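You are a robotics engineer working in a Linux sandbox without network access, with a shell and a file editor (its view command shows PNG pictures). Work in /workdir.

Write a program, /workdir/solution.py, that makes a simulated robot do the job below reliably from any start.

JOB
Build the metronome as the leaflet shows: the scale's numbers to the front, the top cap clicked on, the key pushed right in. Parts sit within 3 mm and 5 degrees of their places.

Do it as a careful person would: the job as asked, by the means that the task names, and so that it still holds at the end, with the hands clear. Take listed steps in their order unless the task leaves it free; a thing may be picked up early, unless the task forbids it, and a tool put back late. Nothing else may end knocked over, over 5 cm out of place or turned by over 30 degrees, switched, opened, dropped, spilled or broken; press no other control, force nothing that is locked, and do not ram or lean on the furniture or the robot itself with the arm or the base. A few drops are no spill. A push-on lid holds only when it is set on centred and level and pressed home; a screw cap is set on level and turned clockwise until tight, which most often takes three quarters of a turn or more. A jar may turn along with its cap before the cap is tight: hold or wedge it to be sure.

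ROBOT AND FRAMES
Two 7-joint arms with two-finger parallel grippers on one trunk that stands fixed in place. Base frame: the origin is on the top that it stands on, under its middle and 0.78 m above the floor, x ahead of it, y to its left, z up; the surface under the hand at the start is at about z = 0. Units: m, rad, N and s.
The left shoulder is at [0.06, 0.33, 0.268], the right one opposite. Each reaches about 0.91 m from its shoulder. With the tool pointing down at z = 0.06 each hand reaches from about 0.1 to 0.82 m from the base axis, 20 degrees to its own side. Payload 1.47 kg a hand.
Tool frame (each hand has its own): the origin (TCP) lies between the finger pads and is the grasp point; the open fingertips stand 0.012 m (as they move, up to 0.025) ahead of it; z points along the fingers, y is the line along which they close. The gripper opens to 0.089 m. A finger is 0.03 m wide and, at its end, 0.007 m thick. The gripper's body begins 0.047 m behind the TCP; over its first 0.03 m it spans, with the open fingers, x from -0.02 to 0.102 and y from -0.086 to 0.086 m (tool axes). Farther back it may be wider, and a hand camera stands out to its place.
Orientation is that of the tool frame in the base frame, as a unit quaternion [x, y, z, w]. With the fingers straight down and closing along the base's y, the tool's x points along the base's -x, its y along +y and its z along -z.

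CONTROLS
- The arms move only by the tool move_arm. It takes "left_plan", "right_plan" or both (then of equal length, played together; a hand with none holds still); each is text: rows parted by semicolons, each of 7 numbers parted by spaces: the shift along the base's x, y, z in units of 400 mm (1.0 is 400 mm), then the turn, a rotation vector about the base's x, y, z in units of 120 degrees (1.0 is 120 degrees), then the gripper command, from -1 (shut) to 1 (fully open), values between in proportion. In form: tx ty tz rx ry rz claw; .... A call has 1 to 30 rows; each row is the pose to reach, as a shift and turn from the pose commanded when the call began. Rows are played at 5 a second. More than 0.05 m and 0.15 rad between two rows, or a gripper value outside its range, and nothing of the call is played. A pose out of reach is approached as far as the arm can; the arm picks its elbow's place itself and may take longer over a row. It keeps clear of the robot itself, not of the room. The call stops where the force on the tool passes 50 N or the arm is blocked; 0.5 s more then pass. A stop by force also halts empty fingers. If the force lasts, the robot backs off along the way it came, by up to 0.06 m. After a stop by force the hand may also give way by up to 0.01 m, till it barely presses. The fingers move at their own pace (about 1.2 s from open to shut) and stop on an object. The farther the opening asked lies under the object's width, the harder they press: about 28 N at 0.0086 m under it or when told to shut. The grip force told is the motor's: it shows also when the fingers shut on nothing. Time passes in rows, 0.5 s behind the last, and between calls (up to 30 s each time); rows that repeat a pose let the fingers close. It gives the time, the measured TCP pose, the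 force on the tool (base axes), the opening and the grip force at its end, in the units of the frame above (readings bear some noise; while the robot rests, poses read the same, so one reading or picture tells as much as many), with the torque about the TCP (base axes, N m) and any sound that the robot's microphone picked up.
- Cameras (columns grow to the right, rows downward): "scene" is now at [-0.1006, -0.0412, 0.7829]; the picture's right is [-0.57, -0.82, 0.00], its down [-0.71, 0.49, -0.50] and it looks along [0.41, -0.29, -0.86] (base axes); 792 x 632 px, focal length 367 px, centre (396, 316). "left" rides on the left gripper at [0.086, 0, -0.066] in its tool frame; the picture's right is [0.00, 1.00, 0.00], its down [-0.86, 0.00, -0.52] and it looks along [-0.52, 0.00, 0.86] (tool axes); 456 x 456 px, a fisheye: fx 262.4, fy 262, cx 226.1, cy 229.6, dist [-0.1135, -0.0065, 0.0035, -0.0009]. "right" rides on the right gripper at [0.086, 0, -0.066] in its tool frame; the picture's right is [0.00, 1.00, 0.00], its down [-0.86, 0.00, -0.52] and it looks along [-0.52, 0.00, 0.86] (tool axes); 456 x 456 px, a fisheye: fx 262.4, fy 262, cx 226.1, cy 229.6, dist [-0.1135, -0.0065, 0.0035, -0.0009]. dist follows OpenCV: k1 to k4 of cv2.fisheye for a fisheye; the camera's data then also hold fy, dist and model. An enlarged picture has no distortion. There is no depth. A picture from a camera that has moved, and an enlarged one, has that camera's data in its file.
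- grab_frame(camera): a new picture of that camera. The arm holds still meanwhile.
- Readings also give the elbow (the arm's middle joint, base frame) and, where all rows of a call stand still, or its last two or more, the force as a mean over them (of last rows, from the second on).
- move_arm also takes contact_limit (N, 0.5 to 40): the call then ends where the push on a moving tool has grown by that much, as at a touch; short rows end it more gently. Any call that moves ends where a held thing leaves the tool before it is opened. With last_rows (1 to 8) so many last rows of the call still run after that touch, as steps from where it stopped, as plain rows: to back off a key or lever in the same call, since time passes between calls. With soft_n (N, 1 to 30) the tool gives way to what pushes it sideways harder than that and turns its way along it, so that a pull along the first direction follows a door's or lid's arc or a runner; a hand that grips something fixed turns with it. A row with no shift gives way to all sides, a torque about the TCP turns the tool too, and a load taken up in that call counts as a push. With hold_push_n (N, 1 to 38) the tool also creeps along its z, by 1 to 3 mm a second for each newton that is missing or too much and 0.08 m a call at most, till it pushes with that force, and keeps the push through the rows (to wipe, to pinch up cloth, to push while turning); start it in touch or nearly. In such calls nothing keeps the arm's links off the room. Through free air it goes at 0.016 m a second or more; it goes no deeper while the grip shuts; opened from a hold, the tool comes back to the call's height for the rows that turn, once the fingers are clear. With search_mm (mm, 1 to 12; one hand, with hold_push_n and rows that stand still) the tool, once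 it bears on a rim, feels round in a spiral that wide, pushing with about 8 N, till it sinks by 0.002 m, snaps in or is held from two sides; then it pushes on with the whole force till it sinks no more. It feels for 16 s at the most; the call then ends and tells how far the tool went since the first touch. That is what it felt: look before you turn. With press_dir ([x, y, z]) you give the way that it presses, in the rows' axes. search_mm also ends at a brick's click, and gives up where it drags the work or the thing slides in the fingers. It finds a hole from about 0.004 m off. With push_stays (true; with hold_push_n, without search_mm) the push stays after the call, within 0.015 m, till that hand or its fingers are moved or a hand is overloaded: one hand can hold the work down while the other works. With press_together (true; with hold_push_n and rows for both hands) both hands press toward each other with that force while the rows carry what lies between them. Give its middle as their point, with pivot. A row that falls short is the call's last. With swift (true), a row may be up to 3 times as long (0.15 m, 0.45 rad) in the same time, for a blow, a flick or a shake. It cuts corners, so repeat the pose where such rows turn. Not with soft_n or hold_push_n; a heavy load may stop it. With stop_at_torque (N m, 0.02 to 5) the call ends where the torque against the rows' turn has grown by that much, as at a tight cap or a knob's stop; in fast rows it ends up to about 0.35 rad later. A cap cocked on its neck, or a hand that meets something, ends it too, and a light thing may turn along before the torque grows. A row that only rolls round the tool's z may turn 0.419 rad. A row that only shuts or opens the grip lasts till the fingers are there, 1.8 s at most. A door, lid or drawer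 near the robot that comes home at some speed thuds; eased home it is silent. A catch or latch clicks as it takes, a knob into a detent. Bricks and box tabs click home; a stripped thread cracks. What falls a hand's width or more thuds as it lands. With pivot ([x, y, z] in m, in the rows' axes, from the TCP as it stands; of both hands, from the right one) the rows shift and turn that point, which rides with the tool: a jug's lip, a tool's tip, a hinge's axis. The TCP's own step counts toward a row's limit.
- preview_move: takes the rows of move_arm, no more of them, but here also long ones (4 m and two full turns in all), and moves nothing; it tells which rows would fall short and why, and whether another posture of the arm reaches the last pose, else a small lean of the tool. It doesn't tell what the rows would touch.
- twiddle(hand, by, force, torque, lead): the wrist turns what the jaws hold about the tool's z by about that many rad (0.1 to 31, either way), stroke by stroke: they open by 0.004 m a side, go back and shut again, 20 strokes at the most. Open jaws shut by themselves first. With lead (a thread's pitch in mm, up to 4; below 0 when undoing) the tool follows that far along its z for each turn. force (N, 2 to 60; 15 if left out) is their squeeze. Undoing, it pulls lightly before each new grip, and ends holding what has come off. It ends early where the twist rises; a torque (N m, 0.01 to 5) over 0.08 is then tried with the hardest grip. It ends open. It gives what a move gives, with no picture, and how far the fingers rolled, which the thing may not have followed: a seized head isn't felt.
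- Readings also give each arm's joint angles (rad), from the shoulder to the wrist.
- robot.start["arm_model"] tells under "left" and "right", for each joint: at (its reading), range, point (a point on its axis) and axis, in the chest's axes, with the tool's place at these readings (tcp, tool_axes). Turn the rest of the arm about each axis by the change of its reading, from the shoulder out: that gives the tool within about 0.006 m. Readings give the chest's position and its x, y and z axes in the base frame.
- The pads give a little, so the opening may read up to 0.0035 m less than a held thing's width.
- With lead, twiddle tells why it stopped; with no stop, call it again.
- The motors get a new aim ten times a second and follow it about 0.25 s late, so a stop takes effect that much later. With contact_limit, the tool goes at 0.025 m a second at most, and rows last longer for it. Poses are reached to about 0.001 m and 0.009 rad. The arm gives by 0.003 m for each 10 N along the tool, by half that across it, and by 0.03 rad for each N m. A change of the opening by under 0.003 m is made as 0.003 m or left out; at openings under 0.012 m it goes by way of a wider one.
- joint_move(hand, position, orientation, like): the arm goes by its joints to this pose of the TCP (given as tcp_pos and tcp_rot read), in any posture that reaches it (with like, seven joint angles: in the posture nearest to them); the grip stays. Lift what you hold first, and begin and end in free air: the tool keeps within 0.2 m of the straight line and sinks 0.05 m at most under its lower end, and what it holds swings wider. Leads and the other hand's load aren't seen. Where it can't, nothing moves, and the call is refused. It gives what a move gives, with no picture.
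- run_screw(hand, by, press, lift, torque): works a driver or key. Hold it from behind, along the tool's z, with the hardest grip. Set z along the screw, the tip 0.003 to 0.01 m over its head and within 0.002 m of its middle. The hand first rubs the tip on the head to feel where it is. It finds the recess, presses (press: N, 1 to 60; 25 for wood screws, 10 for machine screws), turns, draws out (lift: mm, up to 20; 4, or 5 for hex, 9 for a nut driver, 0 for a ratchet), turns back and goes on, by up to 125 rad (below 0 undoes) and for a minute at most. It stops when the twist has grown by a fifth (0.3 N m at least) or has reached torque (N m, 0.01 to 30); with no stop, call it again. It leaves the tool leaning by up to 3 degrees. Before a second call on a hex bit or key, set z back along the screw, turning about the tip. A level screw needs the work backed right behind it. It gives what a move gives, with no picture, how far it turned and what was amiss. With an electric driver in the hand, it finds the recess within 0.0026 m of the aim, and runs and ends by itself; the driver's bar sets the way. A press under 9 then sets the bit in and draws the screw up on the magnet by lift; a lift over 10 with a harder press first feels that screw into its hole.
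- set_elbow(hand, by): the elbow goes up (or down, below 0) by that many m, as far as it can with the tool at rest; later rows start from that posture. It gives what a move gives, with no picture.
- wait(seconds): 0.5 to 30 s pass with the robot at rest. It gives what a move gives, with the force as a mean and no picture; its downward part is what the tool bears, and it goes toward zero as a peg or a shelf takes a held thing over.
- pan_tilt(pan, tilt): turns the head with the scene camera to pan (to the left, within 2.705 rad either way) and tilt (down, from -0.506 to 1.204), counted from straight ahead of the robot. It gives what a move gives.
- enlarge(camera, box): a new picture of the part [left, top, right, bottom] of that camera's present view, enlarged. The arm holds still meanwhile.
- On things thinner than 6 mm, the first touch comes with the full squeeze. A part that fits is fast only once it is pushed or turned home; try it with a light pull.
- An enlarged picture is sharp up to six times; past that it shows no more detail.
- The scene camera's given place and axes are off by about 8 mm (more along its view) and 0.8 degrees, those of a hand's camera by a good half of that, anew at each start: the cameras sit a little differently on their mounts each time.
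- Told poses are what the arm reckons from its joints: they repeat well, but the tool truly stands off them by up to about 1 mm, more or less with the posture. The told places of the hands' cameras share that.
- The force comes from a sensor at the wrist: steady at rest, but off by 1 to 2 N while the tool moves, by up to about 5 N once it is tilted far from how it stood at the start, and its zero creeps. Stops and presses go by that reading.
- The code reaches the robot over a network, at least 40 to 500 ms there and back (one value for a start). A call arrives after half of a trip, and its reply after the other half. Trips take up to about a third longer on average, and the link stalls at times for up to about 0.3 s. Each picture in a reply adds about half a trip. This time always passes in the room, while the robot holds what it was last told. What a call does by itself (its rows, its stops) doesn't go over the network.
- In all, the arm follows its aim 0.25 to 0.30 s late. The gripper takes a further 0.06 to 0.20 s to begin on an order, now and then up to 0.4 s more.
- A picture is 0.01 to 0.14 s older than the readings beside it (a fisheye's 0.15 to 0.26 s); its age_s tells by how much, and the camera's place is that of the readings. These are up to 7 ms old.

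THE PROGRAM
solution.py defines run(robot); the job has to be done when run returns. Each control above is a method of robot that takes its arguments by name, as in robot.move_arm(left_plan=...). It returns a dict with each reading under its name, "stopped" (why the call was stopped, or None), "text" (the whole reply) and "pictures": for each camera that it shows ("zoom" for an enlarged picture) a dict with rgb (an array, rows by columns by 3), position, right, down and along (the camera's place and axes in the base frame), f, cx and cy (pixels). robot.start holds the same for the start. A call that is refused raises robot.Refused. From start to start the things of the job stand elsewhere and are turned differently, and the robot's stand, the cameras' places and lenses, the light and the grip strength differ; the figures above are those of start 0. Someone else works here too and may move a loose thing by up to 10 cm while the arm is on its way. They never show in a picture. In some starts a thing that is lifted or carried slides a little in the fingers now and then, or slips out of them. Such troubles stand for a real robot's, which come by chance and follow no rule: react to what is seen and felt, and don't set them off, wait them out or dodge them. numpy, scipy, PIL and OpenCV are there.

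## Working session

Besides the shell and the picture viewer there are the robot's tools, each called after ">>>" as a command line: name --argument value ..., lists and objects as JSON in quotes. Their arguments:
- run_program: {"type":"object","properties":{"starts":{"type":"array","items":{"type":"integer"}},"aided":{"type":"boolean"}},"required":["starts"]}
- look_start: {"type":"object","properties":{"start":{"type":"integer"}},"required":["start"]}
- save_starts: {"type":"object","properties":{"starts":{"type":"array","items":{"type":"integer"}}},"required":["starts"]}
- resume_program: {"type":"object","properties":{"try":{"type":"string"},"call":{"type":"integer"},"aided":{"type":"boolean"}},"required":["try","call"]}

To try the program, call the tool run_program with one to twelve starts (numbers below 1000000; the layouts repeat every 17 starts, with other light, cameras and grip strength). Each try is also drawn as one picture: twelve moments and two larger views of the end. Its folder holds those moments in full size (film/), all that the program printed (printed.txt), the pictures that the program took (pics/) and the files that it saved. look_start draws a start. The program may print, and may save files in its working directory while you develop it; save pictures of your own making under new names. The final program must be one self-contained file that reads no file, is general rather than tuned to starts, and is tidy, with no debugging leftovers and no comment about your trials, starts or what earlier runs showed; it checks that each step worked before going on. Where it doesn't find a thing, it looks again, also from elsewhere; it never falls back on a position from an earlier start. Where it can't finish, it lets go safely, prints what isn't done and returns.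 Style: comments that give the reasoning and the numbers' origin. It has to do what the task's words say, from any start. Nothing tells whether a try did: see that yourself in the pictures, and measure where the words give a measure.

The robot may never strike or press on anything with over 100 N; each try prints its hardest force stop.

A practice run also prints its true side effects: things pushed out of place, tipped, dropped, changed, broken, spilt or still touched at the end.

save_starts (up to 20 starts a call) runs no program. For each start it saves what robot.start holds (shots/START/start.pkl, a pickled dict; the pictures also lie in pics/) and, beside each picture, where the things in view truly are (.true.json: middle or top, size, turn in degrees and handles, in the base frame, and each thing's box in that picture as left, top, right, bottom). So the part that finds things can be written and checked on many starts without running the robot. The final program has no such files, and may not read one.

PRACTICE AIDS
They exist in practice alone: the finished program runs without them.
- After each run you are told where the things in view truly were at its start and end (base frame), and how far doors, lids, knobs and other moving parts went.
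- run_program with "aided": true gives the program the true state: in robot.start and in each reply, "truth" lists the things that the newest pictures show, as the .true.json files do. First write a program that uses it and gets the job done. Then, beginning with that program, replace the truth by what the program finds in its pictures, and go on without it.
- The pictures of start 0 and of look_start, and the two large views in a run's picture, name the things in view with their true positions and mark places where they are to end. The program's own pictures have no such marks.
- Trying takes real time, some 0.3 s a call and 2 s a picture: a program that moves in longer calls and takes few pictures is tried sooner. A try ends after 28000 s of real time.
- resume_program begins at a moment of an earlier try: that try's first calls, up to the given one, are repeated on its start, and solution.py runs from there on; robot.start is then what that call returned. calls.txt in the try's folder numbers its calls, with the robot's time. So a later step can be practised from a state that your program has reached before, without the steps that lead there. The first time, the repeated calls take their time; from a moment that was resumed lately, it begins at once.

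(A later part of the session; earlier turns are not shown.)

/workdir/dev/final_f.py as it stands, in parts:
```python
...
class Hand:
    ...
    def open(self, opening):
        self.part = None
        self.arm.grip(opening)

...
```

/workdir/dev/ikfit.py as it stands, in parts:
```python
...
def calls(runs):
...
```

>>> run_program --starts '[3036,3037,3038,3039,3040,3041,3042,3043,3044,3045,3046,3047]'

```text
start 3036: the program ran to its end; ended at 882 s after 400 calls; force stops 0; side effects: none; picture: runs/078_start3036/film.png
truly, at the start (base frame, m): clockwork movement middle [0.22, -0.185, 0.028], turned -82.0 degrees; tempo scale middle [0.309, -0.175, 0.083], turned -90.0 degrees; pendulum rod middle [0.302, -0.103, 0.086], turned -90.0 degrees; sliding weight middle [0.197, -0.021, 0.016], turned -98.0 degrees; pyramid case middle [0.27, -0.439, 0.1], turned 91.0 degrees; winding key middle [0.211, -0.601, 0.022], turned -90.0 degrees; top cap middle [0.278, -0.591, 0.022], turned 126.0 degrees; mug middle [0.588, -0.119, 0.588], turned -95.0 degrees; desk calculator seven button middle [0.549, -0.255, 0.561], slid to -0.0 (shut 0.0, open 0.003); desk calculator eight button middle [0.575, -0.254, 0.561], slid to -0.0 (shut 0.0, open 0.003); desk calculator four button middle [0.55, -0.281, 0.561], slid to -0.0 (shut 0.0, open 0.003); desk calculator middle [0.588, -0.272, 0.549], turned 1.0 degrees; desk calculator five button middle [0.576, -0.28, 0.561], slid to -0.0 (shut 0.0, open 0.003); desk calculator nine button middle [0.601, -0.254, 0.561], slid to -0.0 (shut 0.0, open 0.003); desk calculator one button middle [0.55, -0.307, 0.561], slid to -0.0 (shut 0.0, open 0.003); desk calculator divide button middle [0.627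, -0.253, 0.561], slid to -0.0 (shut 0.0, open 0.003)
truly, at the end (base frame, m): clockwork movement middle [0.258, -0.308, 0.044], turned -92.0 degrees; tempo scale middle [0.256, -0.307, 0.127], turned -92.0 degrees; pendulum rod middle [0.24, -0.31, 0.115], turned -106.0 degrees; sliding weight middle [0.24, -0.31, 0.135], turned -160.0 degrees; pyramid case middle [0.259, -0.309, 0.116], turned -90.0 degrees; winding key middle [0.255, -0.352, 0.047], turned -92.0 degrees; top cap middle [0.246, -0.309, 0.219], turned -90.0 degrees; ultrasonic cleaner lid middle [0.497, -0.66, 0.124], turned to -0.0 degrees (shut 0.0, open 100.0); ultrasonic cleaner start button middle [0.407, -0.72, 0.048], slid to -0.0 (shut 0.0, open 0.003); ultrasonic cleaner middle [0.478, -0.66, 0.06], turned -90.0 degrees; leaflet middle [0.45, -0.31, 0.154], turned -90.0 degrees; metronome plinth middle [0.26, -0.309, 0.023], turned -90.0 degrees; project board middle [0.259, -0.31, 0.019], turned -90.0 degrees; silver bangle middle [0.28, -0.82, 0.006], turned 0.0 degrees; running medal middle [0.36, -0.83, 0.003], turned 0.0 degrees; pencil cup middle [0.6, -0.52, 0.048], turned 0.0 degrees
truly, parts that move: desk calculator seven button slides from 0 (shut) to 3 (open) mm: -0 at the start, -0 to -0 on the way, -0 at the end; desk calculator eight button slides from 0 (shut) to 3 (open) mm: -0 at the start, -0 to -0 on the way, -0 at the end; desk calculator four button slides from 0 (shut) to 3 (open) mm: -0 at the start, -0 to -0 on the way, -0 at the end; desk calculator five button slides from 0 (shut) to 3 (open) mm: -0 at the start, -0 to -0 on the way, -0 at the end; desk calculator nine button slides from 0 (shut) to 3 (open) mm: -0 at the start, -0 to -0 on the way, -0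 at the end; desk calculator one button slides from 0 (shut) to 3 (open) mm: -0 at the start, -0 to -0 on the way, -0 at the end; desk calculator divide button slides from 0 (shut) to 3 (open) mm: -0 at the start, -0 to -0 on the way, -0 at the end; ultrasonic cleaner start button slides from 0 (shut) to 3 (open) mm: -0 at the start, -0 to -0 on the way, -0 at the end
Trying again: the movement is not where it was.
The metronome is built.

start 3037: the program ran to its end; ended at 742 s after 384 calls; force stops 0; side effects: none; picture: runs/078_start3037/film.png
truly, at the start (base frame, m): clockwork movement middle [0.22, -0.135, 0.028], turned -82.0 degrees; tempo scale middle [0.309, -0.125, 0.083], turned -90.0 degrees; pendulum rod middle [0.302, -0.053, 0.086], turned -90.0 degrees; sliding weight middle [0.231, -0.041, 0.016], turned 40.0 degrees; pyramid case middle [0.264, -0.396, 0.1], turned -177.0 degrees; winding key middle [0.211, -0.551, 0.022], turned -90.0 degrees; top cap middle [0.31, -0.546, 0.022], turned 47.0 degrees; leaflet middle [0.45, -0.26, 0.154], turned -90.0 degrees; bench lamp middle [0.501, 0.06, 0.228], turned -90.0 degrees; silver bangle middle [0.28, -0.77, 0.006], turned 0.0 degrees; metronome plinth middle [0.259, -0.26, 0.023], turned -90.0 degrees; project board middle [0.259, -0.26, 0.019], turned -90.0 degrees; desk calculator seven button middle [0.557, -0.214, 0.561], slid to -0.0 (shut 0.0, open 0.003); mug middle [0.588, -0.069, 0.588], turned -95.0 degrees; cell phone middle [0.591, 0.084, 0.545], turned -83.0 degrees; denim patch middle [0.263, -0.946, 0.001], its own corners [[0.198, -1.015, 0.001], [0.326, -1.008, 0.005], [0.325, -0.881, 0.001], [0.197, -0.887, 0.001]], 100% lying open
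truly, at the end (base frame, m): clockwork movement middle [0.258, -0.258, 0.044], turned -92.0 degrees; tempo scale middle [0.255, -0.258, 0.127], turned -92.0 degrees; pendulum rod middle [0.24, -0.26, 0.115], turned -106.0 degrees; sliding weight middle [0.239, -0.261, 0.135], turned -6.0 degrees; pyramid case middle [0.259, -0.258, 0.116], turned -90.0 degrees; winding key middle [0.254, -0.302, 0.046], turned -92.0 degrees; top cap middle [0.246, -0.258, 0.219], turned 89.0 degrees; ultrasonic cleaner lid middle [0.497, -0.61, 0.124], turned to -0.0 degrees (shut 0.0, open 100.0); ultrasonic cleaner start button middle [0.407, -0.67, 0.048], slid to -0.0 (shut 0.0, open 0.003); ultrasonic cleaner middle [0.478, -0.61, 0.06], turned -90.0 degrees; leaflet middle [0.45, -0.26, 0.154], turned -90.0 degrees; metronome plinth middle [0.26, -0.259, 0.023], turned -90.0 degrees; project board middle [0.259, -0.26, 0.019], turned -90.0 degrees; battery tester middle [0.591, 0.108, 0.563], turned -1.0 degrees; silver bangle middle [0.28, -0.77, 0.006], turned 0.0 degrees; cell phone middle [0.591, 0.084, 0.545], turned -83.0 degrees
truly, parts that move: desk calculator seven button slides from 0 (shut) to 3 (open) mm: -0 at the start, -0 to -0 on the way, -0 at the end; ultrasonic cleaner start button slides from 0 (shut) to 3 (open) mm: -0 at the start, -0 to -0 on the way, -0 at the end; desk calculator four button slides from 0 (shut) to 3 (open) mm: -0 at the start, -0 to -0 on the way, -0 at the end; desk calculator eight button slides from 0 (shut) to 3 (open) mm: -0 at the start, -0 to -0 on the way, -0 at the end; ultrasonic cleaner lid turns from 0 (shut) to 100 (open) degrees: -0 at the start, -0 to -0 on the way, -0 at the end; sewing machine presser foot lever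 slides from 0 (shut) to 16 (open) mm: 0 at the start, 0 to 0 on the way, 0 at the end; desk calculator one button slides from 0 (shut) to 3 (open) mm: -0 at the start, -0 to -0 on the way, -0 at the end; desk calculator five button slides from 0 (shut) to 3 (open) mm: -0 at the start, -0 to -0 on the way, -0 at the end
The metronome is built.

start 3038: the program ran to its end; ended at 744 s after 353 calls; force stops 0; side effects: none; picture: runs/078_start3038/film.png
truly, at the start (base frame, m): clockwork movement middle [0.2, -0.106, 0.028], turned 147.0 degrees; tempo scale middle [0.309, -0.175, 0.083], turned -90.0 degrees; pendulum rod middle [0.302, -0.103, 0.086], turned -90.0 degrees; sliding weight middle [0.196, -0.03, 0.016], turned 44.0 degrees; pyramid case middle [0.2, -0.471, 0.1], turned -93.0 degrees; winding key middle [0.211, -0.601, 0.022], turned -90.0 degrees; top cap middle [0.321, -0.59, 0.022], turned 154.0 degrees; mug middle [0.588, -0.119, 0.588], turned -95.0 degrees; desk calculator seven button middle [0.552, -0.255, 0.561], slid to -0.0 (shut 0.0, open 0.003); desk calculator four button middle [0.552, -0.281, 0.561], slid to -0.0 (shut 0.0, open 0.003); desk calculator eight button middle [0.578, -0.255, 0.561], slid to -0.0 (shut 0.0, open 0.003); silver bangle middle [0.28, -0.82, 0.006], turned 0.0 degrees; desk calculator five button middle [0.578, -0.281, 0.561], slid to -0.0 (shut 0.0, open 0.003); desk calculator one button middle [0.553, -0.307, 0.561], slid to -0.0 (shut 0.0, open 0.003); desk calculator middle [0.591, -0.272, 0.549], turned 2.0 degrees; desk calculator nine button middle [0.604, -0.254, 0.561], slid to -0.0 (shut 0.0, open 0.003)
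truly, at the end (base frame, m): clockwork movement middle [0.258, -0.308, 0.044], turned -92.0 degrees; tempo scale middle [0.256, -0.308, 0.127], turned -92.0 degrees; pendulum rod middle [0.241, -0.31, 0.115], turned -107.0 degrees; sliding weight middle [0.242, -0.31, 0.135], turned -25.0 degrees; pyramid case middle [0.26, -0.309, 0.116], turned -90.0 degrees; winding key middle [0.255, -0.352, 0.047], turned -91.0 degrees; top cap middle [0.248, -0.309, 0.219], turned -90.0 degrees; ultrasonic cleaner lid middle [0.497, -0.66, 0.124], turned to -0.0 degrees (shut 0.0, open 100.0); ultrasonic cleaner start button middle [0.407, -0.72, 0.048], slid to -0.0 (shut 0.0, open 0.003); ultrasonic cleaner middle [0.478, -0.66, 0.06], turned -90.0 degrees; leaflet middle [0.45, -0.31, 0.154], turned -90.0 degrees; metronome plinth middle [0.26, -0.309, 0.023], turned -90.0 degrees; project board middle [0.259, -0.31, 0.019], turned -90.0 degrees; silver bangle middle [0.28, -0.82, 0.006], turned 0.0 degrees; battery tester middle [0.592, 0.047, 0.563], turned 5.0 degrees; cell phone middle [0.594, 0.024, 0.545], turned -77.0 degrees
truly, parts that move: desk calculator seven button slides from 0 (shut) to 3 (open) mm: -0 at the start, -0 to -0 on the way, -0 at the end; desk calculator four button slides from 0 (shut) to 3 (open) mm: -0 at the start, -0 to -0 on the way, -0 at the end; desk calculator eight button slides from 0 (shut) to 3 (open) mm: -0 at the start, -0 to -0 on the way, -0 at the end; desk calculator five button slides from 0 (shut) to 3 (open) mm: -0 at the start, -0 to -0 on the way, -0 at the end; desk calculator one button slides from 0 (shut) to 3 (open) mm: -0 at the start, -0 to -0 on the way, -0 at the end; desk calculator nine button slides from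 0 (shut) to 3 (open) mm: -0 at the start, -0 to -0 on the way, -0 at the end; ultrasonic cleaner start button slides from 0 (shut) to 3 (open) mm: -0 at the start, -0 to -0 on the way, -0 at the end; ultrasonic cleaner lid turns from 0 (shut) to 100 (open) degrees: -0 at the start, -0 to -0 on the way, -0 at the end
Trying again: the weight slipped out of the fingers.
The metronome is built.

start 3039: the program ran to its end; ended at 866 s after 412 calls; force stops 0; side effects: none; picture: runs/078_start3039/film.png
truly, at the start (base frame, m): clockwork movement middle [0.23, -0.041, 0.028], turned 107.0 degrees; tempo scale middle [0.309, -0.175, 0.083], turned -90.0 degrees; pendulum rod middle [0.302, -0.103, 0.086], turned -90.0 degrees; sliding weight middle [0.258, -0.207, 0.016], turned -30.0 degrees; pyramid case middle [0.272, -0.485, 0.1], turned -96.0 degrees; winding key middle [0.212, -0.601, 0.022], turned -90.0 degrees; top cap middle [0.297, -0.595, 0.022], turned -90.0 degrees; mug middle [0.588, -0.119, 0.588], turned -95.0 degrees; desk calculator middle [0.595, -0.275, 0.549], turned 10.0 degrees; bench lamp middle [0.501, 0.01, 0.228], turned -90.0 degrees; silver bangle middle [0.28, -0.82, 0.006], turned 0.0 degrees
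truly, at the end (base frame, m): clockwork movement middle [0.258, -0.308, 0.044], turned -92.0 degrees; tempo scale middle [0.255, -0.308, 0.127], turned -92.0 degrees; pendulum rod middle [0.238, -0.31, 0.115], turned -105.0 degrees; sliding weight middle [0.238, -0.31, 0.135], turned -69.0 degrees; pyramid case middle [0.259, -0.311, 0.116], turned -90.0 degrees; winding key middle [0.255, -0.352, 0.046], turned -90.0 degrees; top cap middle [0.246, -0.31, 0.219], turned -91.0 degrees; ultrasonic cleaner lid middle [0.497, -0.66, 0.124], turned to -0.0 degrees (shut 0.0, open 100.0); ultrasonic cleaner start button middle [0.407, -0.72, 0.048], slid to -0.0 (shut 0.0, open 0.003); ultrasonic cleaner middle [0.478, -0.66, 0.06], turned -90.0 degrees; leaflet middle [0.45, -0.31, 0.154], turned -90.0 degrees; metronome plinth middle [0.26, -0.309, 0.023], turned -90.0 degrees; battery tester middle [0.581, 0.069, 0.563], turned 4.0 degrees; battery tester contact spring middle [0.562, 0.039, 0.574], slid to -0.0 (shut 0.0, open 0.002); cell phone middle [0.583, 0.045, 0.545], turned -78.0 degrees; project board middle [0.259, -0.31, 0.019], turned -90.0 degrees
truly, parts that move: ultrasonic cleaner start button slides from 0 (shut) to 3 (open) mm: -0 at the start, -0 to -0 on the way, -0 at the end; ultrasonic cleaner lid turns from 0 (shut) to 100 (open) degrees: -0 at the start, -0 to -0 on the way, -0 at the end; bench lamp switch slides from 0 (shut) to 2 (open) mm: -0 at the start, -0 to -0 on the way, -0 at the end; battery tester contact spring slides from 0 (shut) to 2 (open) mm: -0 at the start, -0 to -0 on the way, -0 at the end
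The metronome is built.

start 3040: the program ran to its end; ended at 971 s after 416 calls; force stops 0; side effects: none; picture: runs/078_start3040/film.png
truly, at the start (base frame, m): clockwork movement middle [0.258, -0.187, 0.028], turned -6.0 degrees; tempo scale middle [0.309, -0.175, 0.083], turned -90.0 degrees; pendulum rod middle [0.302, -0.103, 0.086], turned -90.0 degrees; sliding weight middle [0.26, -0.127, 0.016], turned -98.0 degrees; pyramid case middle [0.222, -0.452, 0.1], turned 78.0 degrees; winding key middle [0.211, -0.601, 0.022], turned -90.0 degrees; top cap middle [0.286, -0.592, 0.022], turned -72.0 degrees; battery tester middle [0.577, 0.051, 0.563], turned 8.0 degrees; mug middle [0.588, -0.119, 0.588], turned -95.0 degrees; desk calculator seven button middle [0.542, -0.258, 0.561], slid to -0.0 (shut 0.0, open 0.003); desk calculator eight button middle [0.568, -0.256, 0.561], slid to -0.0 (shut 0.0, open 0.003); desk calculator four button middle [0.544, -0.284, 0.561], slid to -0.0 (shut 0.0, open 0.003); silver bangle middle [0.28, -0.82, 0.006], turned 0.0 degrees; rechargeable battery middle [0.598, 0.147, 0.547], turned -82.0 degrees; desk calculator middle [0.582, -0.273, 0.549], turned 4.0 degrees; desk calculator five button middle [0.57, -0.282, 0.561], slid to -0.0 (shut 0.0, open 0.003)
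truly, at the end (base frame, m): clockwork movement middle [0.258, -0.308, 0.044], turned -92.0 degrees; tempo scale middle [0.256, -0.307, 0.127], turned -92.0 degrees; pendulum rod middle [0.24, -0.309, 0.115], turned -105.0 degrees; sliding weight middle [0.24, -0.31, 0.135], turned -129.0 degrees; pyramid case middle [0.259, -0.309, 0.116], turned -90.0 degrees; winding key middle [0.255, -0.352, 0.046], turned -92.0 degrees; top cap middle [0.246, -0.309, 0.219], turned -91.0 degrees; ultrasonic cleaner lid middle [0.497, -0.66, 0.124], turned to -0.0 degrees (shut 0.0, open 100.0); ultrasonic cleaner start button middle [0.407, -0.72, 0.048], slid to -0.0 (shut 0.0, open 0.003); rechargeable battery middle [0.598, 0.147, 0.547], turned -82.0 degrees; ultrasonic cleaner middle [0.478, -0.66, 0.06], turned -90.0 degrees; leaflet middle [0.45, -0.31, 0.154], turned -90.0 degrees; metronome plinth middle [0.26, -0.309, 0.023], turned -90.0 degrees; battery tester middle [0.577, 0.051, 0.563], turned 8.0 degrees; battery tester contact spring middle [0.559, 0.02, 0.574], slid to -0.0 (shut 0.0, open 0.002); project board middle [0.259, -0.31, 0.019], turned -90.0 degrees
truly, parts that move: desk calculator seven button slides from 0 (shut) to 3 (open) mm: -0 at the start, -0 to -0 on the way, -0 at the end; desk calculator eight button slides from 0 (shut) to 3 (open) mm: -0 at the start, -0 to -0 on the way, -0 at the end; desk calculator four button slides from 0 (shut) to 3 (open) mm: -0 at the start, -0 to -0 on the way, -0 at the end; desk calculator five button slides from 0 (shut) to 3 (open) mm: -0 at the start, -0 to -0 on the way, -0 at the end; ultrasonic cleaner start button slides from 0 (shut) to 3 (open) mm: -0 at the start, -0 to -0 on the way, -0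 at the end; desk calculator one button slides from 0 (shut) to 3 (open) mm: -0 at the start, -0 to -0 on the way, -0 at the end; ultrasonic cleaner lid turns from 0 (shut) to 100 (open) degrees: -0 at the start, -0 to -0 on the way, -0 at the end; desk calculator clear button slides from 0 (shut) to 3 (open) mm: -0 at the start, -0 to -0 on the way, -0 at the end
Trying again: the movement slipped out of the fingers.
Trying again: the movement is not where it was.
The metronome is built.

start 3041: the program ran to its end; ended at 834 s after 386 calls; force stops 0; side effects: none; picture: runs/078_start3041/film.png
truly, at the start (base frame, m): clockwork movement middle [0.258, -0.047, 0.028], turned -159.0 degrees; tempo scale middle [0.309, -0.175, 0.083], turned -90.0 degrees; pendulum rod middle [0.302, -0.103, 0.086], turned -90.0 degrees; sliding weight middle [0.264, -0.199, 0.016], turned -72.0 degrees; pyramid case middle [0.265, -0.463, 0.1], turned 80.0 degrees; winding key middle [0.212, -0.601, 0.022], turned -90.0 degrees; top cap middle [0.297, -0.595, 0.022], turned -90.0 degrees; rechargeable battery middle [0.6, 0.109, 0.547], turned -82.0 degrees; mug middle [0.588, -0.119, 0.588], turned -95.0 degrees; desk calculator seven button middle [0.546, -0.265, 0.561], slid to -0.0 (shut 0.0, open 0.003); desk calculator eight button middle [0.572, -0.26, 0.561], slid to -0.0 (shut 0.0, open 0.003); desk calculator nine button middle [0.597, -0.255, 0.561], slid to -0.0 (shut 0.0, open 0.003); desk calculator four button middle [0.551, -0.29, 0.561], slid to -0.0 (shut 0.0, open 0.003); desk calculator middle [0.588, -0.275, 0.549], turned 11.0 degrees; desk calculator five button middle [0.577, -0.285, 0.561], slid to -0.0 (shut 0.0, open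 0.003); desk calculator divide button middle [0.623, -0.25, 0.561], slid to -0.0 (shut 0.0, open 0.003)
truly, at the end (base frame, m): clockwork movement middle [0.258, -0.309, 0.044], turned -92.0 degrees; tempo scale middle [0.256, -0.309, 0.127], turned -92.0 degrees; pendulum rod middle [0.24, -0.311, 0.115], turned -107.0 degrees; sliding weight middle [0.24, -0.311, 0.135], turned -115.0 degrees; pyramid case middle [0.258, -0.309, 0.116], turned -90.0 degrees; winding key middle [0.254, -0.353, 0.047], turned -92.0 degrees; top cap middle [0.246, -0.309, 0.219], turned -91.0 degrees; ultrasonic cleaner lid middle [0.497, -0.66, 0.124], turned to -0.0 degrees (shut 0.0, open 100.0); ultrasonic cleaner start button middle [0.407, -0.72, 0.048], slid to -0.0 (shut 0.0, open 0.003); ultrasonic cleaner middle [0.478, -0.66, 0.06], turned -90.0 degrees; leaflet middle [0.45, -0.31, 0.154], turned -90.0 degrees; rechargeable battery middle [0.6, 0.109, 0.547], turned -82.0 degrees; metronome plinth middle [0.26, -0.31, 0.023], turned -90.0 degrees; project board middle [0.259, -0.31, 0.019], turned -90.0 degrees; silver bangle middle [0.28, -0.82, 0.006], turned 0.0 degrees; battery tester middle [0.585, 0.037, 0.563], turned 5.0 degrees
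truly, parts that move: desk calculator seven button slides from 0 (shut) to 3 (open) mm: -0 at the start, -0 to -0 on the way, -0 at the end; desk calculator eight button slides from 0 (shut) to 3 (open) mm: -0 at the start, -0 to -0 on the way, -0 at the end; desk calculator nine button slides from 0 (shut) to 3 (open) mm: -0 at the start, -0 to -0 on the way, -0 at the end; desk calculator four button slides from 0 (shut) to 3 (open) mm: -0 at the start, -0 to -0 on the way, -0 at the end; desk calculator five button slides from 0 (shut) to 3 (open) mm: -0 at the start, -0 to -0 on the way, -0 at the end; desk calculator divide button slides from 0 (shut) to 3 (open) mm: -0 at the start, -0 to -0 on the way, -0 at the end; ultrasonic cleaner start button slides from 0 (shut) to 3 (open) mm: -0 at the start, -0 to -0 on the way, -0 at the end; ultrasonic cleaner lid turns from 0 (shut) to 100 (open) degrees: -0 at the start, -0 to -0 on the way, -0 at the end
The metronome is built.

start 3042: the program ran to its end; ended at 1454 s after 659 calls; force stops 0; side effects: none; picture: runs/078_start3042/film.png
truly, at the start (base frame, m): clockwork movement middle [0.259, -0.253, 0.028], turned -87.0 degrees; tempo scale middle [0.309, -0.225, 0.083], turned -90.0 degrees; pendulum rod middle [0.302, -0.153, 0.086], turned -90.0 degrees; sliding weight middle [0.278, -0.072, 0.016], turned 61.0 degrees; pyramid case middle [0.232, -0.541, 0.1], turned 174.0 degrees; winding key middle [0.211, -0.651, 0.022], turned -90.0 degrees; top cap middle [0.296, -0.645, 0.022], turned -90.0 degrees; mug middle [0.588, -0.169, 0.588], turned -95.0 degrees; rechargeable battery middle [0.602, 0.126, 0.547], turned -91.0 degrees; desk calculator seven button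 middle [0.555, -0.319, 0.561], slid to -0.0 (shut 0.0, open 0.003); silver bangle middle [0.28, -0.87, 0.006], turned 0.0 degrees; desk calculator eight button middle [0.581, -0.318, 0.561], slid to -0.0 (shut 0.0, open 0.003); desk calculator four button middle [0.555, -0.345, 0.561], slid to -0.0 (shut 0.0, open 0.003); bench lamp middle [0.501, -0.04, 0.228], turned -90.0 degrees; desk calculator nine button middle [0.607, -0.318, 0.561], slid to -0.0 (shut 0.0, open 0.003); desk calculator middle [0.594, -0.336, 0.549], turned 1.0 degrees
truly, at the end (base frame, m): clockwork movement middle [0.258, -0.358, 0.044], turned -92.0 degrees; tempo scale middle [0.256, -0.358, 0.127], turned -91.0 degrees; pendulum rod middle [0.24, -0.36, 0.115], turned -105.0 degrees; sliding weight middle [0.24, -0.36, 0.135], turned 22.0 degrees; pyramid case middle [0.259, -0.36, 0.116], turned -90.0 degrees; winding key middle [0.255, -0.402, 0.046], turned -91.0 degrees; top cap middle [0.246, -0.36, 0.219], turned -90.0 degrees; ultrasonic cleaner lid middle [0.497, -0.71, 0.124], turned to -0.0 degrees (shut 0.0, open 100.0); ultrasonic cleaner start button middle [0.407, -0.77, 0.048], slid to -0.0 (shut 0.0, open 0.003); ultrasonic cleaner middle [0.478, -0.71, 0.06], turned -90.0 degrees; rechargeable battery middle [0.602, 0.126, 0.547], turned -91.0 degrees; leaflet middle [0.45, -0.36, 0.154], turned -90.0 degrees; metronome plinth middle [0.26, -0.359, 0.023], turned -90.0 degrees; project board middle [0.259, -0.36, 0.019], turned -90.0 degrees; silver bangle middle [0.28, -0.87, 0.006], turned 0.0 degrees; battery tester middle [0.594, -0.01, 0.563], turned -3.0 degrees
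truly, parts that move: desk calculator seven button slides from 0 (shut) to 3 (open) mm: -0 at the start, -0 to -0 on the way, -0 at the end; desk calculator eight button slides from 0 (shut) to 3 (open) mm: -0 at the start, -0 to -0 on the way, -0 at the end; desk calculator four button slides from 0 (shut) to 3 (open) mm: -0 at the start, -0 to -0 on the way, -0 at the end; desk calculator nine button slides from 0 (shut) to 3 (open) mm: -0 at the start, -0 to -0 on the way, -0 at the end; ultrasonic cleaner start button slides from 0 (shut) to 3 (open) mm: -0 at the start, -0 to -0 on the way, -0 at the end; ultrasonic cleaner lid turns from 0 (shut) to 100 (open) degrees: -0 at the start, -0 to -0 on the way, -0 at the end; desk calculator one button slides from 0 (shut) to 3 (open) mm: -0 at the start, -0 to -0 on the way, -0 at the end; desk calculator clear button slides from 0 (shut) to 3 (open) mm: -0 at the start, -0 to -0 on the way, -0 at the end
Trying again: the key slipped out of the fingers.
Trying again: the fingers shut to 0.0 mm on the key.
Trying again: the key slipped out of the fingers.
The metronome is built.

start 3043: the program ran to its end; ended at 965 s after 448 calls; force stops 0; side effects: none; picture: runs/078_start3043/film.png
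truly, at the start (base frame, m): clockwork movement middle [0.211, -0.015, 0.028], turned 26.0 degrees; tempo scale middle [0.309, -0.175, 0.083], turned -90.0 degrees; pendulum rod middle [0.302, -0.103, 0.086], turned -90.0 degrees; sliding weight middle [0.221, -0.147, 0.016], turned 131.0 degrees; pyramid case middle [0.233, -0.477, 0.1], turned -25.0 degrees; winding key middle [0.211, -0.601, 0.022], turned -90.0 degrees; top cap middle [0.31, -0.601, 0.022], turned 94.0 degrees; mug middle [0.588, -0.119, 0.588], turned -95.0 degrees; cell phone middle [0.595, 0.047, 0.545], turned -75.0 degrees; desk calculator seven button middle [0.541, -0.261, 0.561], slid to -0.0 (shut 0.0, open 0.003); desk calculator eight button middle [0.566, -0.258, 0.561], slid to -0.0 (shut 0.0, open 0.003); desk calculator four button middle [0.544, -0.287, 0.561], slid to -0.0 (shut 0.0, open 0.003); desk calculator middle [0.582, -0.275, 0.549], turned 7.0 degrees; desk calculator nine button middle [0.592, -0.255, 0.561], slid to -0.0 (shut 0.0, open 0.003); desk calculator five button middle [0.57, -0.284, 0.561], slid to -0.0 (shut 0.0, open 0.003); desk calculator one button middle [0.547, -0.313, 0.561], slid to -0.0 (shut 0.0, open 0.003)
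truly, at the end (base frame, m): clockwork movement middle [0.257, -0.308, 0.044], turned -92.0 degrees; tempo scale middle [0.255, -0.308, 0.127], turned -92.0 degrees; pendulum rod middle [0.239, -0.31, 0.115], turned -106.0 degrees; sliding weight middle [0.239, -0.311, 0.135], turned 83.0 degrees; pyramid case middle [0.258, -0.31, 0.116], turned -90.0 degrees; winding key middle [0.254, -0.352, 0.046], turned -91.0 degrees; top cap middle [0.246, -0.31, 0.219], turned -90.0 degrees; ultrasonic cleaner lid middle [0.497, -0.66, 0.124], turned to -0.0 degrees (shut 0.0, open 100.0); ultrasonic cleaner start button middle [0.407, -0.72, 0.048], slid to -0.0 (shut 0.0, open 0.003); ultrasonic cleaner middle [0.478, -0.66, 0.06], turned -90.0 degrees; leaflet middle [0.45, -0.31, 0.154], turned -90.0 degrees; metronome plinth middle [0.259, -0.309, 0.023], turned -90.0 degrees; battery tester middle [0.592, 0.07, 0.563], turned 7.0 degrees; project board middle [0.259, -0.31, 0.019], turned -90.0 degrees; silver bangle middle [0.28, -0.82, 0.006], turned 0.0 degrees; cell phone middle [0.595, 0.047, 0.545], turned -75.0 degrees
truly, parts that move: desk calculator seven button slides from 0 (shut) to 3 (open) mm: -0 at the start, -0 to -0 on the way, -0 at the end; desk calculator eight button slides from 0 (shut) to 3 (open) mm: -0 at the start, -0 to -0 on the way, -0 at the end; desk calculator four button slides from 0 (shut) to 3 (open) mm: -0 at the start, -0 to -0 on the way, -0 at the end; desk calculator nine button slides from 0 (shut) to 3 (open) mm: -0 at the start, -0 to -0 on the way, -0 at the end; desk calculator five button slides from 0 (shut) to 3 (open) mm: -0 at the start, -0 to -0 on the way, -0 at the end; desk calculator one button slides from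 0 (shut) to 3 (open) mm: -0 at the start, -0 to -0 on the way, -0 at the end; ultrasonic cleaner start button slides from 0 (shut) to 3 (open) mm: -0 at the start, -0 to -0 on the way, -0 at the end; ultrasonic cleaner lid turns from 0 (shut) to 100 (open) degrees: -0 at the start, -0 to -0 on the way, -0 at the end
Trying again: the movement does not go in.
The metronome is built.

start 3044: the program ran to its end; ended at 918 s after 453 calls; force stops 0; side effects: none; picture: runs/078_start3044/film.png
truly, at the start (base frame, m): clockwork movement middle [0.219, -0.02, 0.028], turned -85.0 degrees; tempo scale middle [0.309, -0.175, 0.083], turned -90.0 degrees; pendulum rod middle [0.302, -0.103, 0.086], turned -90.0 degrees; sliding weight middle [0.214, -0.165, 0.016], turned 12.0 degrees; pyramid case middle [0.196, -0.472, 0.1], turned 40.0 degrees; winding key middle [0.211, -0.601, 0.022], turned -90.0 degrees; top cap middle [0.296, -0.595, 0.022], turned -90.0 degrees; mug middle [0.588, -0.119, 0.588], turned -95.0 degrees; silver bangle middle [0.28, -0.82, 0.006], turned 0.0 degrees; desk calculator seven button middle [0.554, -0.271, 0.561], slid to -0.0 (shut 0.0, open 0.003); desk calculator eight button middle [0.58, -0.269, 0.561], slid to -0.0 (shut 0.0, open 0.003); desk calculator four button middle [0.555, -0.297, 0.561], slid to -0.0 (shut 0.0, open 0.003); desk calculator middle [0.594, -0.287, 0.549], turned 3.0 degrees; desk calculator nine button middle [0.606, -0.268, 0.561], slid to -0.0 (shut 0.0, open 0.003); desk calculator five button middle [0.581, -0.295, 0.561], slid to -0.0 (shut 0.0, open 0.003); desk calculator one button middle [0.557, -0.323, 0.561], slid to -0.0 (shut 0.0, open 0.003)
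truly, at the end (base frame, m): clockwork movement middle [0.257, -0.309, 0.044], turned -89.0 degrees; tempo scale middle [0.256, -0.309, 0.127], turned -88.0 degrees; pendulum rod middle [0.242, -0.309, 0.115], turned -101.0 degrees; sliding weight middle [0.243, -0.309, 0.135], turned -31.0 degrees; pyramid case middle [0.259, -0.307, 0.116], turned -90.0 degrees; winding key middle [0.257, -0.353, 0.046], turned -87.0 degrees; top cap middle [0.246, -0.307, 0.219], turned -90.0 degrees; ultrasonic cleaner lid middle [0.497, -0.66, 0.124], turned to -0.0 degrees (shut 0.0, open 100.0); ultrasonic cleaner start button middle [0.407, -0.72, 0.048], slid to -0.0 (shut 0.0, open 0.003); ultrasonic cleaner middle [0.478, -0.66, 0.06], turned -90.0 degrees; leaflet middle [0.45, -0.31, 0.154], turned -90.0 degrees; metronome plinth middle [0.26, -0.308, 0.023], turned -90.0 degrees; project board middle [0.259, -0.309, 0.019], turned -90.0 degrees; silver bangle middle [0.28, -0.82, 0.006], turned 0.0 degrees; battery tester middle [0.59, 0.036, 0.563], turned 0.0 degrees; cell phone middle [0.59, 0.013, 0.545], turned -82.0 degrees
truly, parts that move: desk calculator seven button slides from 0 (shut) to 3 (open) mm: -0 at the start, -0 to -0 on the way, -0 at the end; desk calculator eight button slides from 0 (shut) to 3 (open) mm: -0 at the start, -0 to -0 on the way, -0 at the end; desk calculator four button slides from 0 (shut) to 3 (open) mm: -0 at the start, -0 to -0 on the way, -0 at the end; desk calculator nine button slides from 0 (shut) to 3 (open) mm: -0 at the start, -0 to -0 on the way, -0 at the end; desk calculator five button slides from 0 (shut) to 3 (open) mm: -0 at the start, -0 to -0 on the way, -0 at the end; desk calculator one button slides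 from 0 (shut) to 3 (open) mm: -0 at the start, -0 to -0 on the way, -0 at the end; ultrasonic cleaner start button slides from 0 (shut) to 3 (open) mm: -0 at the start, -0 to -0 on the way, -0 at the end; ultrasonic cleaner lid turns from 0 (shut) to 100 (open) degrees: -0 at the start, -0 to -0 on the way, -0 at the end
The rod leans so that the weight seems 3.8 mm off its place.
The metronome is built.

start 3045: the program ran to its end; ended at 905 s after 396 calls; force stops 0; side effects: none; picture: runs/078_start3045/film.png
truly, at the start (base frame, m): clockwork movement middle [0.22, -0.066, 0.028], turned 63.0 degrees; tempo scale middle [0.309, -0.225, 0.083], turned -90.0 degrees; pendulum rod middle [0.302, -0.153, 0.086], turned -90.0 degrees; sliding weight middle [0.225, -0.255, 0.016], turned 172.0 degrees; pyramid case middle [0.208, -0.508, 0.1], turned -150.0 degrees; winding key middle [0.211, -0.651, 0.022], turned -90.0 degrees; top cap middle [0.326, -0.65, 0.022], turned -69.0 degrees; cell phone middle [0.58, -0.024, 0.545], turned -78.0 degrees; mug middle [0.588, -0.169, 0.588], turned -95.0 degrees; bench lamp middle [0.501, -0.04, 0.228], turned -90.0 degrees; silver bangle middle [0.28, -0.87, 0.006], turned 0.0 degrees; ultrasonic cleaner start button middle [0.407, -0.77, 0.048], slid to -0.0 (shut 0.0, open 0.003)
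truly, at the end (base frame, m): clockwork movement middle [0.258, -0.359, 0.044], turned -92.0 degrees; tempo scale middle [0.256, -0.358, 0.127], turned -92.0 degrees; pendulum rod middle [0.24, -0.36, 0.115], turned -107.0 degrees; sliding weight middle [0.239, -0.361, 0.135], turned 95.0 degrees; pyramid case middle [0.259, -0.358, 0.116], turned -90.0 degrees; winding key middle [0.254, -0.403, 0.047], turned -92.0 degrees; top cap middle [0.247, -0.358, 0.219], turned 90.0 degrees; ultrasonic cleaner lid middle [0.497, -0.71, 0.124], turned to -0.0 degrees (shut 0.0, open 100.0); ultrasonic cleaner start button middle [0.407, -0.77, 0.048], slid to -0.0 (shut 0.0, open 0.003); ultrasonic cleaner middle [0.478, -0.71, 0.06], turned -90.0 degrees; leaflet middle [0.45, -0.36, 0.154], turned -90.0 degrees; metronome plinth middle [0.26, -0.36, 0.023], turned -90.0 degrees; cell phone middle [0.58, -0.024, 0.545], turned -78.0 degrees; project board middle [0.259, -0.36, 0.019], turned -90.0 degrees; silver bangle middle [0.28, -0.87, 0.006], turned 0.0 degrees; running medal middle [0.36, -0.88, 0.003], turned 0.0 degrees
truly, parts that move: ultrasonic cleaner start button slides from 0 (shut) to 3 (open) mm: -0 at the start, -0 to -0 on the way, -0 at the end; ultrasonic cleaner lid turns from 0 (shut) to 100 (open) degrees: -0 at the start, -0 to -0 on the way, -0 at the end; bench lamp switch slides from 0 (shut) to 2 (open) mm: -0 at the start, -0 to -0 on the way, -0 at the end
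The metronome is built.

start 3046: the program ran to its end; ended at 843 s after 413 calls; force stops 0; side effects: none; picture: runs/078_start3046/film.png
truly, at the start (base frame, m): clockwork movement middle [0.269, -0.115, 0.028], turned -158.0 degrees; tempo scale middle [0.309, -0.275, 0.083], turned -90.0 degrees; pendulum rod middle [0.302, -0.203, 0.086], turned -90.0 degrees; sliding weight middle [0.211, -0.181, 0.016], turned -33.0 degrees; pyramid case middle [0.252, -0.557, 0.1], turned -114.0 degrees; winding key middle [0.211, -0.701, 0.022], turned -90.0 degrees; top cap middle [0.297, -0.695, 0.022], turned -90.0 degrees; mug middle [0.588, -0.219, 0.588], turned -95.0 degrees; silver bangle middle [0.28, -0.92, 0.006], turned 0.0 degrees; bench lamp middle [0.501, -0.09, 0.228], turned -90.0 degrees; desk calculator seven button middle [0.545, -0.354, 0.561], slid to -0.0 (shut 0.0, open 0.003); desk calculator eight button middle [0.571, -0.352, 0.561], slid to -0.0 (shut 0.0, open 0.003); ultrasonic cleaner start button middle [0.407, -0.82, 0.048], slid to -0.0 (shut 0.0, open 0.003); desk calculator four button middle [0.546, -0.38, 0.561], slid to -0.0 (shut 0.0, open 0.003); desk calculator nine button middle [0.597, -0.351, 0.561], slid to -0.0 (shut 0.0, open 0.003); desk calculator middle [0.585, -0.37, 0.549], turned 3.0 degrees
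truly, at the end (base frame, m): clockwork movement middle [0.258, -0.409, 0.044], turned -92.0 degrees; tempo scale middle [0.256, -0.409, 0.127], turned -92.0 degrees; pendulum rod middle [0.239, -0.41, 0.115], turned -105.0 degrees; sliding weight middle [0.239, -0.411, 0.135], turned 66.0 degrees; pyramid case middle [0.259, -0.41, 0.116], turned -90.0 degrees; winding key middle [0.255, -0.453, 0.047], turned -90.0 degrees; top cap middle [0.246, -0.41, 0.219], turned -91.0 degrees; ultrasonic cleaner lid middle [0.497, -0.76, 0.124], turned to -0.0 degrees (shut 0.0, open 100.0); ultrasonic cleaner start button middle [0.407, -0.82, 0.048], slid to -0.0 (shut 0.0, open 0.003); ultrasonic cleaner middle [0.478, -0.76, 0.06], turned -90.0 degrees; leaflet middle [0.45, -0.41, 0.154], turned -90.0 degrees; metronome plinth middle [0.26, -0.41, 0.023], turned -90.0 degrees; project board middle [0.259, -0.41, 0.019], turned -90.0 degrees; silver bangle middle [0.28, -0.92, 0.006], turned 0.0 degrees; running medal middle [0.36, -0.93, 0.003], turned 0.0 degrees; buttons jar middle [0.55, -0.66, 0.584], turned -143.0 degrees
truly, parts that move: desk calculator seven button slides from 0 (shut) to 3 (open) mm: -0 at the start, -0 to -0 on the way, -0 at the end; desk calculator eight button slides from 0 (shut) to 3 (open) mm: -0 at the start, -0 to -0 on the way, -0 at the end; ultrasonic cleaner start button slides from 0 (shut) to 3 (open) mm: -0 at the start, -0 to -0 on the way, -0 at the end; desk calculator four button slides from 0 (shut) to 3 (open) mm: -0 at the start, -0 to -0 on the way, -0 at the end; desk calculator nine button slides from 0 (shut) to 3 (open) mm: -0 at the start, -0 to -0 on the way, -0 at the end; ultrasonic cleaner lid turns from 0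 (shut) to 100 (open) degrees: -0 at the start, -0 to -0 on the way, -0 at the end; desk calculator one button slides from 0 (shut) to 3 (open) mm: -0 at the start, -0 to -0 on the way, -0 at the end; desk calculator clear button slides from 0 (shut) to 3 (open) mm: -0 at the start, -0 to -0 on the way, -0 at the end
The metronome is built.

start 3047: the program ran to its end; ended at 849 s after 418 calls; force stops 0; side effects: none; picture: runs/078_start3047/film.png
truly, at the start (base frame, m): clockwork movement middle [0.219, -0.022, 0.028], turned 157.0 degrees; tempo scale middle [0.309, -0.175, 0.083], turned -90.0 degrees; pendulum rod middle [0.302, -0.103, 0.086], turned -90.0 degrees; sliding weight middle [0.252, -0.09, 0.016], turned -81.0 degrees; pyramid case middle [0.271, -0.485, 0.1], turned -96.0 degrees; winding key middle [0.211, -0.601, 0.022], turned -90.0 degrees; top cap middle [0.296, -0.595, 0.022], turned -90.0 degrees; cell phone middle [0.581, 0.018, 0.545], turned -73.0 degrees; battery tester middle [0.577, 0.042, 0.563], turned 9.0 degrees; mug middle [0.588, -0.119, 0.588], turned -95.0 degrees; rechargeable battery middle [0.566, 0.128, 0.547], turned -91.0 degrees; desk calculator seven button middle [0.546, -0.265, 0.561], slid to -0.0 (shut 0.0, open 0.003); desk calculator eight button middle [0.572, -0.26, 0.561], slid to -0.0 (shut 0.0, open 0.003); desk calculator four button middle [0.551, -0.29, 0.561], slid to -0.0 (shut 0.0, open 0.003); desk calculator nine button middle [0.597, -0.255, 0.561], slid to -0.0 (shut 0.0, open 0.003); desk calculator middle [0.588, -0.275, 0.549], turned 11.0 degrees
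truly, at the end (base frame, m): clockwork movement middle [0.258, -0.308, 0.044], turned -92.0 degrees; tempo scale middle [0.256, -0.309, 0.127], turned -92.0 degrees; pendulum rod middle [0.24, -0.31, 0.115], turned -106.0 degrees; sliding weight middle [0.24, -0.31, 0.135], turned -121.0 degrees; pyramid case middle [0.258, -0.309, 0.116], turned -90.0 degrees; winding key middle [0.255, -0.352, 0.047], turned -91.0 degrees; top cap middle [0.246, -0.309, 0.219], turned -90.0 degrees; ultrasonic cleaner lid middle [0.497, -0.66, 0.124], turned to -0.0 degrees (shut 0.0, open 100.0); rechargeable battery middle [0.566, 0.128, 0.547], turned -91.0 degrees; ultrasonic cleaner start button middle [0.407, -0.72, 0.048], slid to -0.0 (shut 0.0, open 0.003); ultrasonic cleaner middle [0.478, -0.66, 0.06], turned -90.0 degrees; leaflet middle [0.45, -0.31, 0.154], turned -90.0 degrees; metronome plinth middle [0.26, -0.309, 0.023], turned -90.0 degrees; battery tester middle [0.577, 0.042, 0.563], turned 9.0 degrees; project board middle [0.259, -0.31, 0.019], turned -90.0 degrees; battery tester contact spring middle [0.561, 0.01, 0.574], slid to -0.0 (shut 0.0, open 0.002)
truly, parts that move: desk calculator seven button slides from 0 (shut) to 3 (open) mm: -0 at the start, -0 to -0 on the way, -0 at the end; desk calculator eight button slides from 0 (shut) to 3 (open) mm: -0 at the start, -0 to -0 on the way, -0 at the end; desk calculator four button slides from 0 (shut) to 3 (open) mm: -0 at the start, -0 to -0 on the way, -0 at the end; desk calculator nine button slides from 0 (shut) to 3 (open) mm: -0 at the start, -0 to -0 on the way, -0 at the end; ultrasonic cleaner start button slides from 0 (shut) to 3 (open) mm: -0 at the start, -0 to -0 on the way, -0 at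 the end; desk calculator five button slides from 0 (shut) to 3 (open) mm: -0 at the start, -0 to -0 on the way, -0 at the end; ultrasonic cleaner lid turns from 0 (shut) to 100 (open) degrees: -0 at the start, -0 to -0 on the way, -0 at the end; desk calculator one button slides from 0 (shut) to 3 (open) mm: -0 at the start, -0 to -0 on the way, -0 at the end
Trying again: the movement slipped out of the fingers.
The metronome is built.
```

```bash
cd /workdir && cmp solution.py dev/final_f.py && cmp solution.py runs/078_start3044/solution.py && python - <<'EOF'
import glob,os,json,cv2,numpy as np
r='078_start3044'
P=sorted(int(os.path.basename(p)[:3]) for p in glob.glob(f'runs/{r}/pics/*_zoom.png'))
C=[int(l.split()[0]) for l in open(f'runs/{r}/calls.txt') if 'enlarge' in l]
ims=[]
for c,p in list(zip(C,P))[-45:]:
    im=cv2.imread(f'runs/{r}/pics/{p:03d}_zoom.png'); im=cv2.resize((255*(im/255.)**0.7).astype(np.uint8),(150,150),interpolation=cv2.INTER_AREA)
    cv2.putText(im,str(c),(4,14),0,0.5,(0,255,255),1); ims.append(im)
cv2.imwrite('/tmp/m.png',np.vstack([np.hstack(ims[i:i+9]) for i in range(0,45,9)]))
EOF
```

```text
(no output)
```

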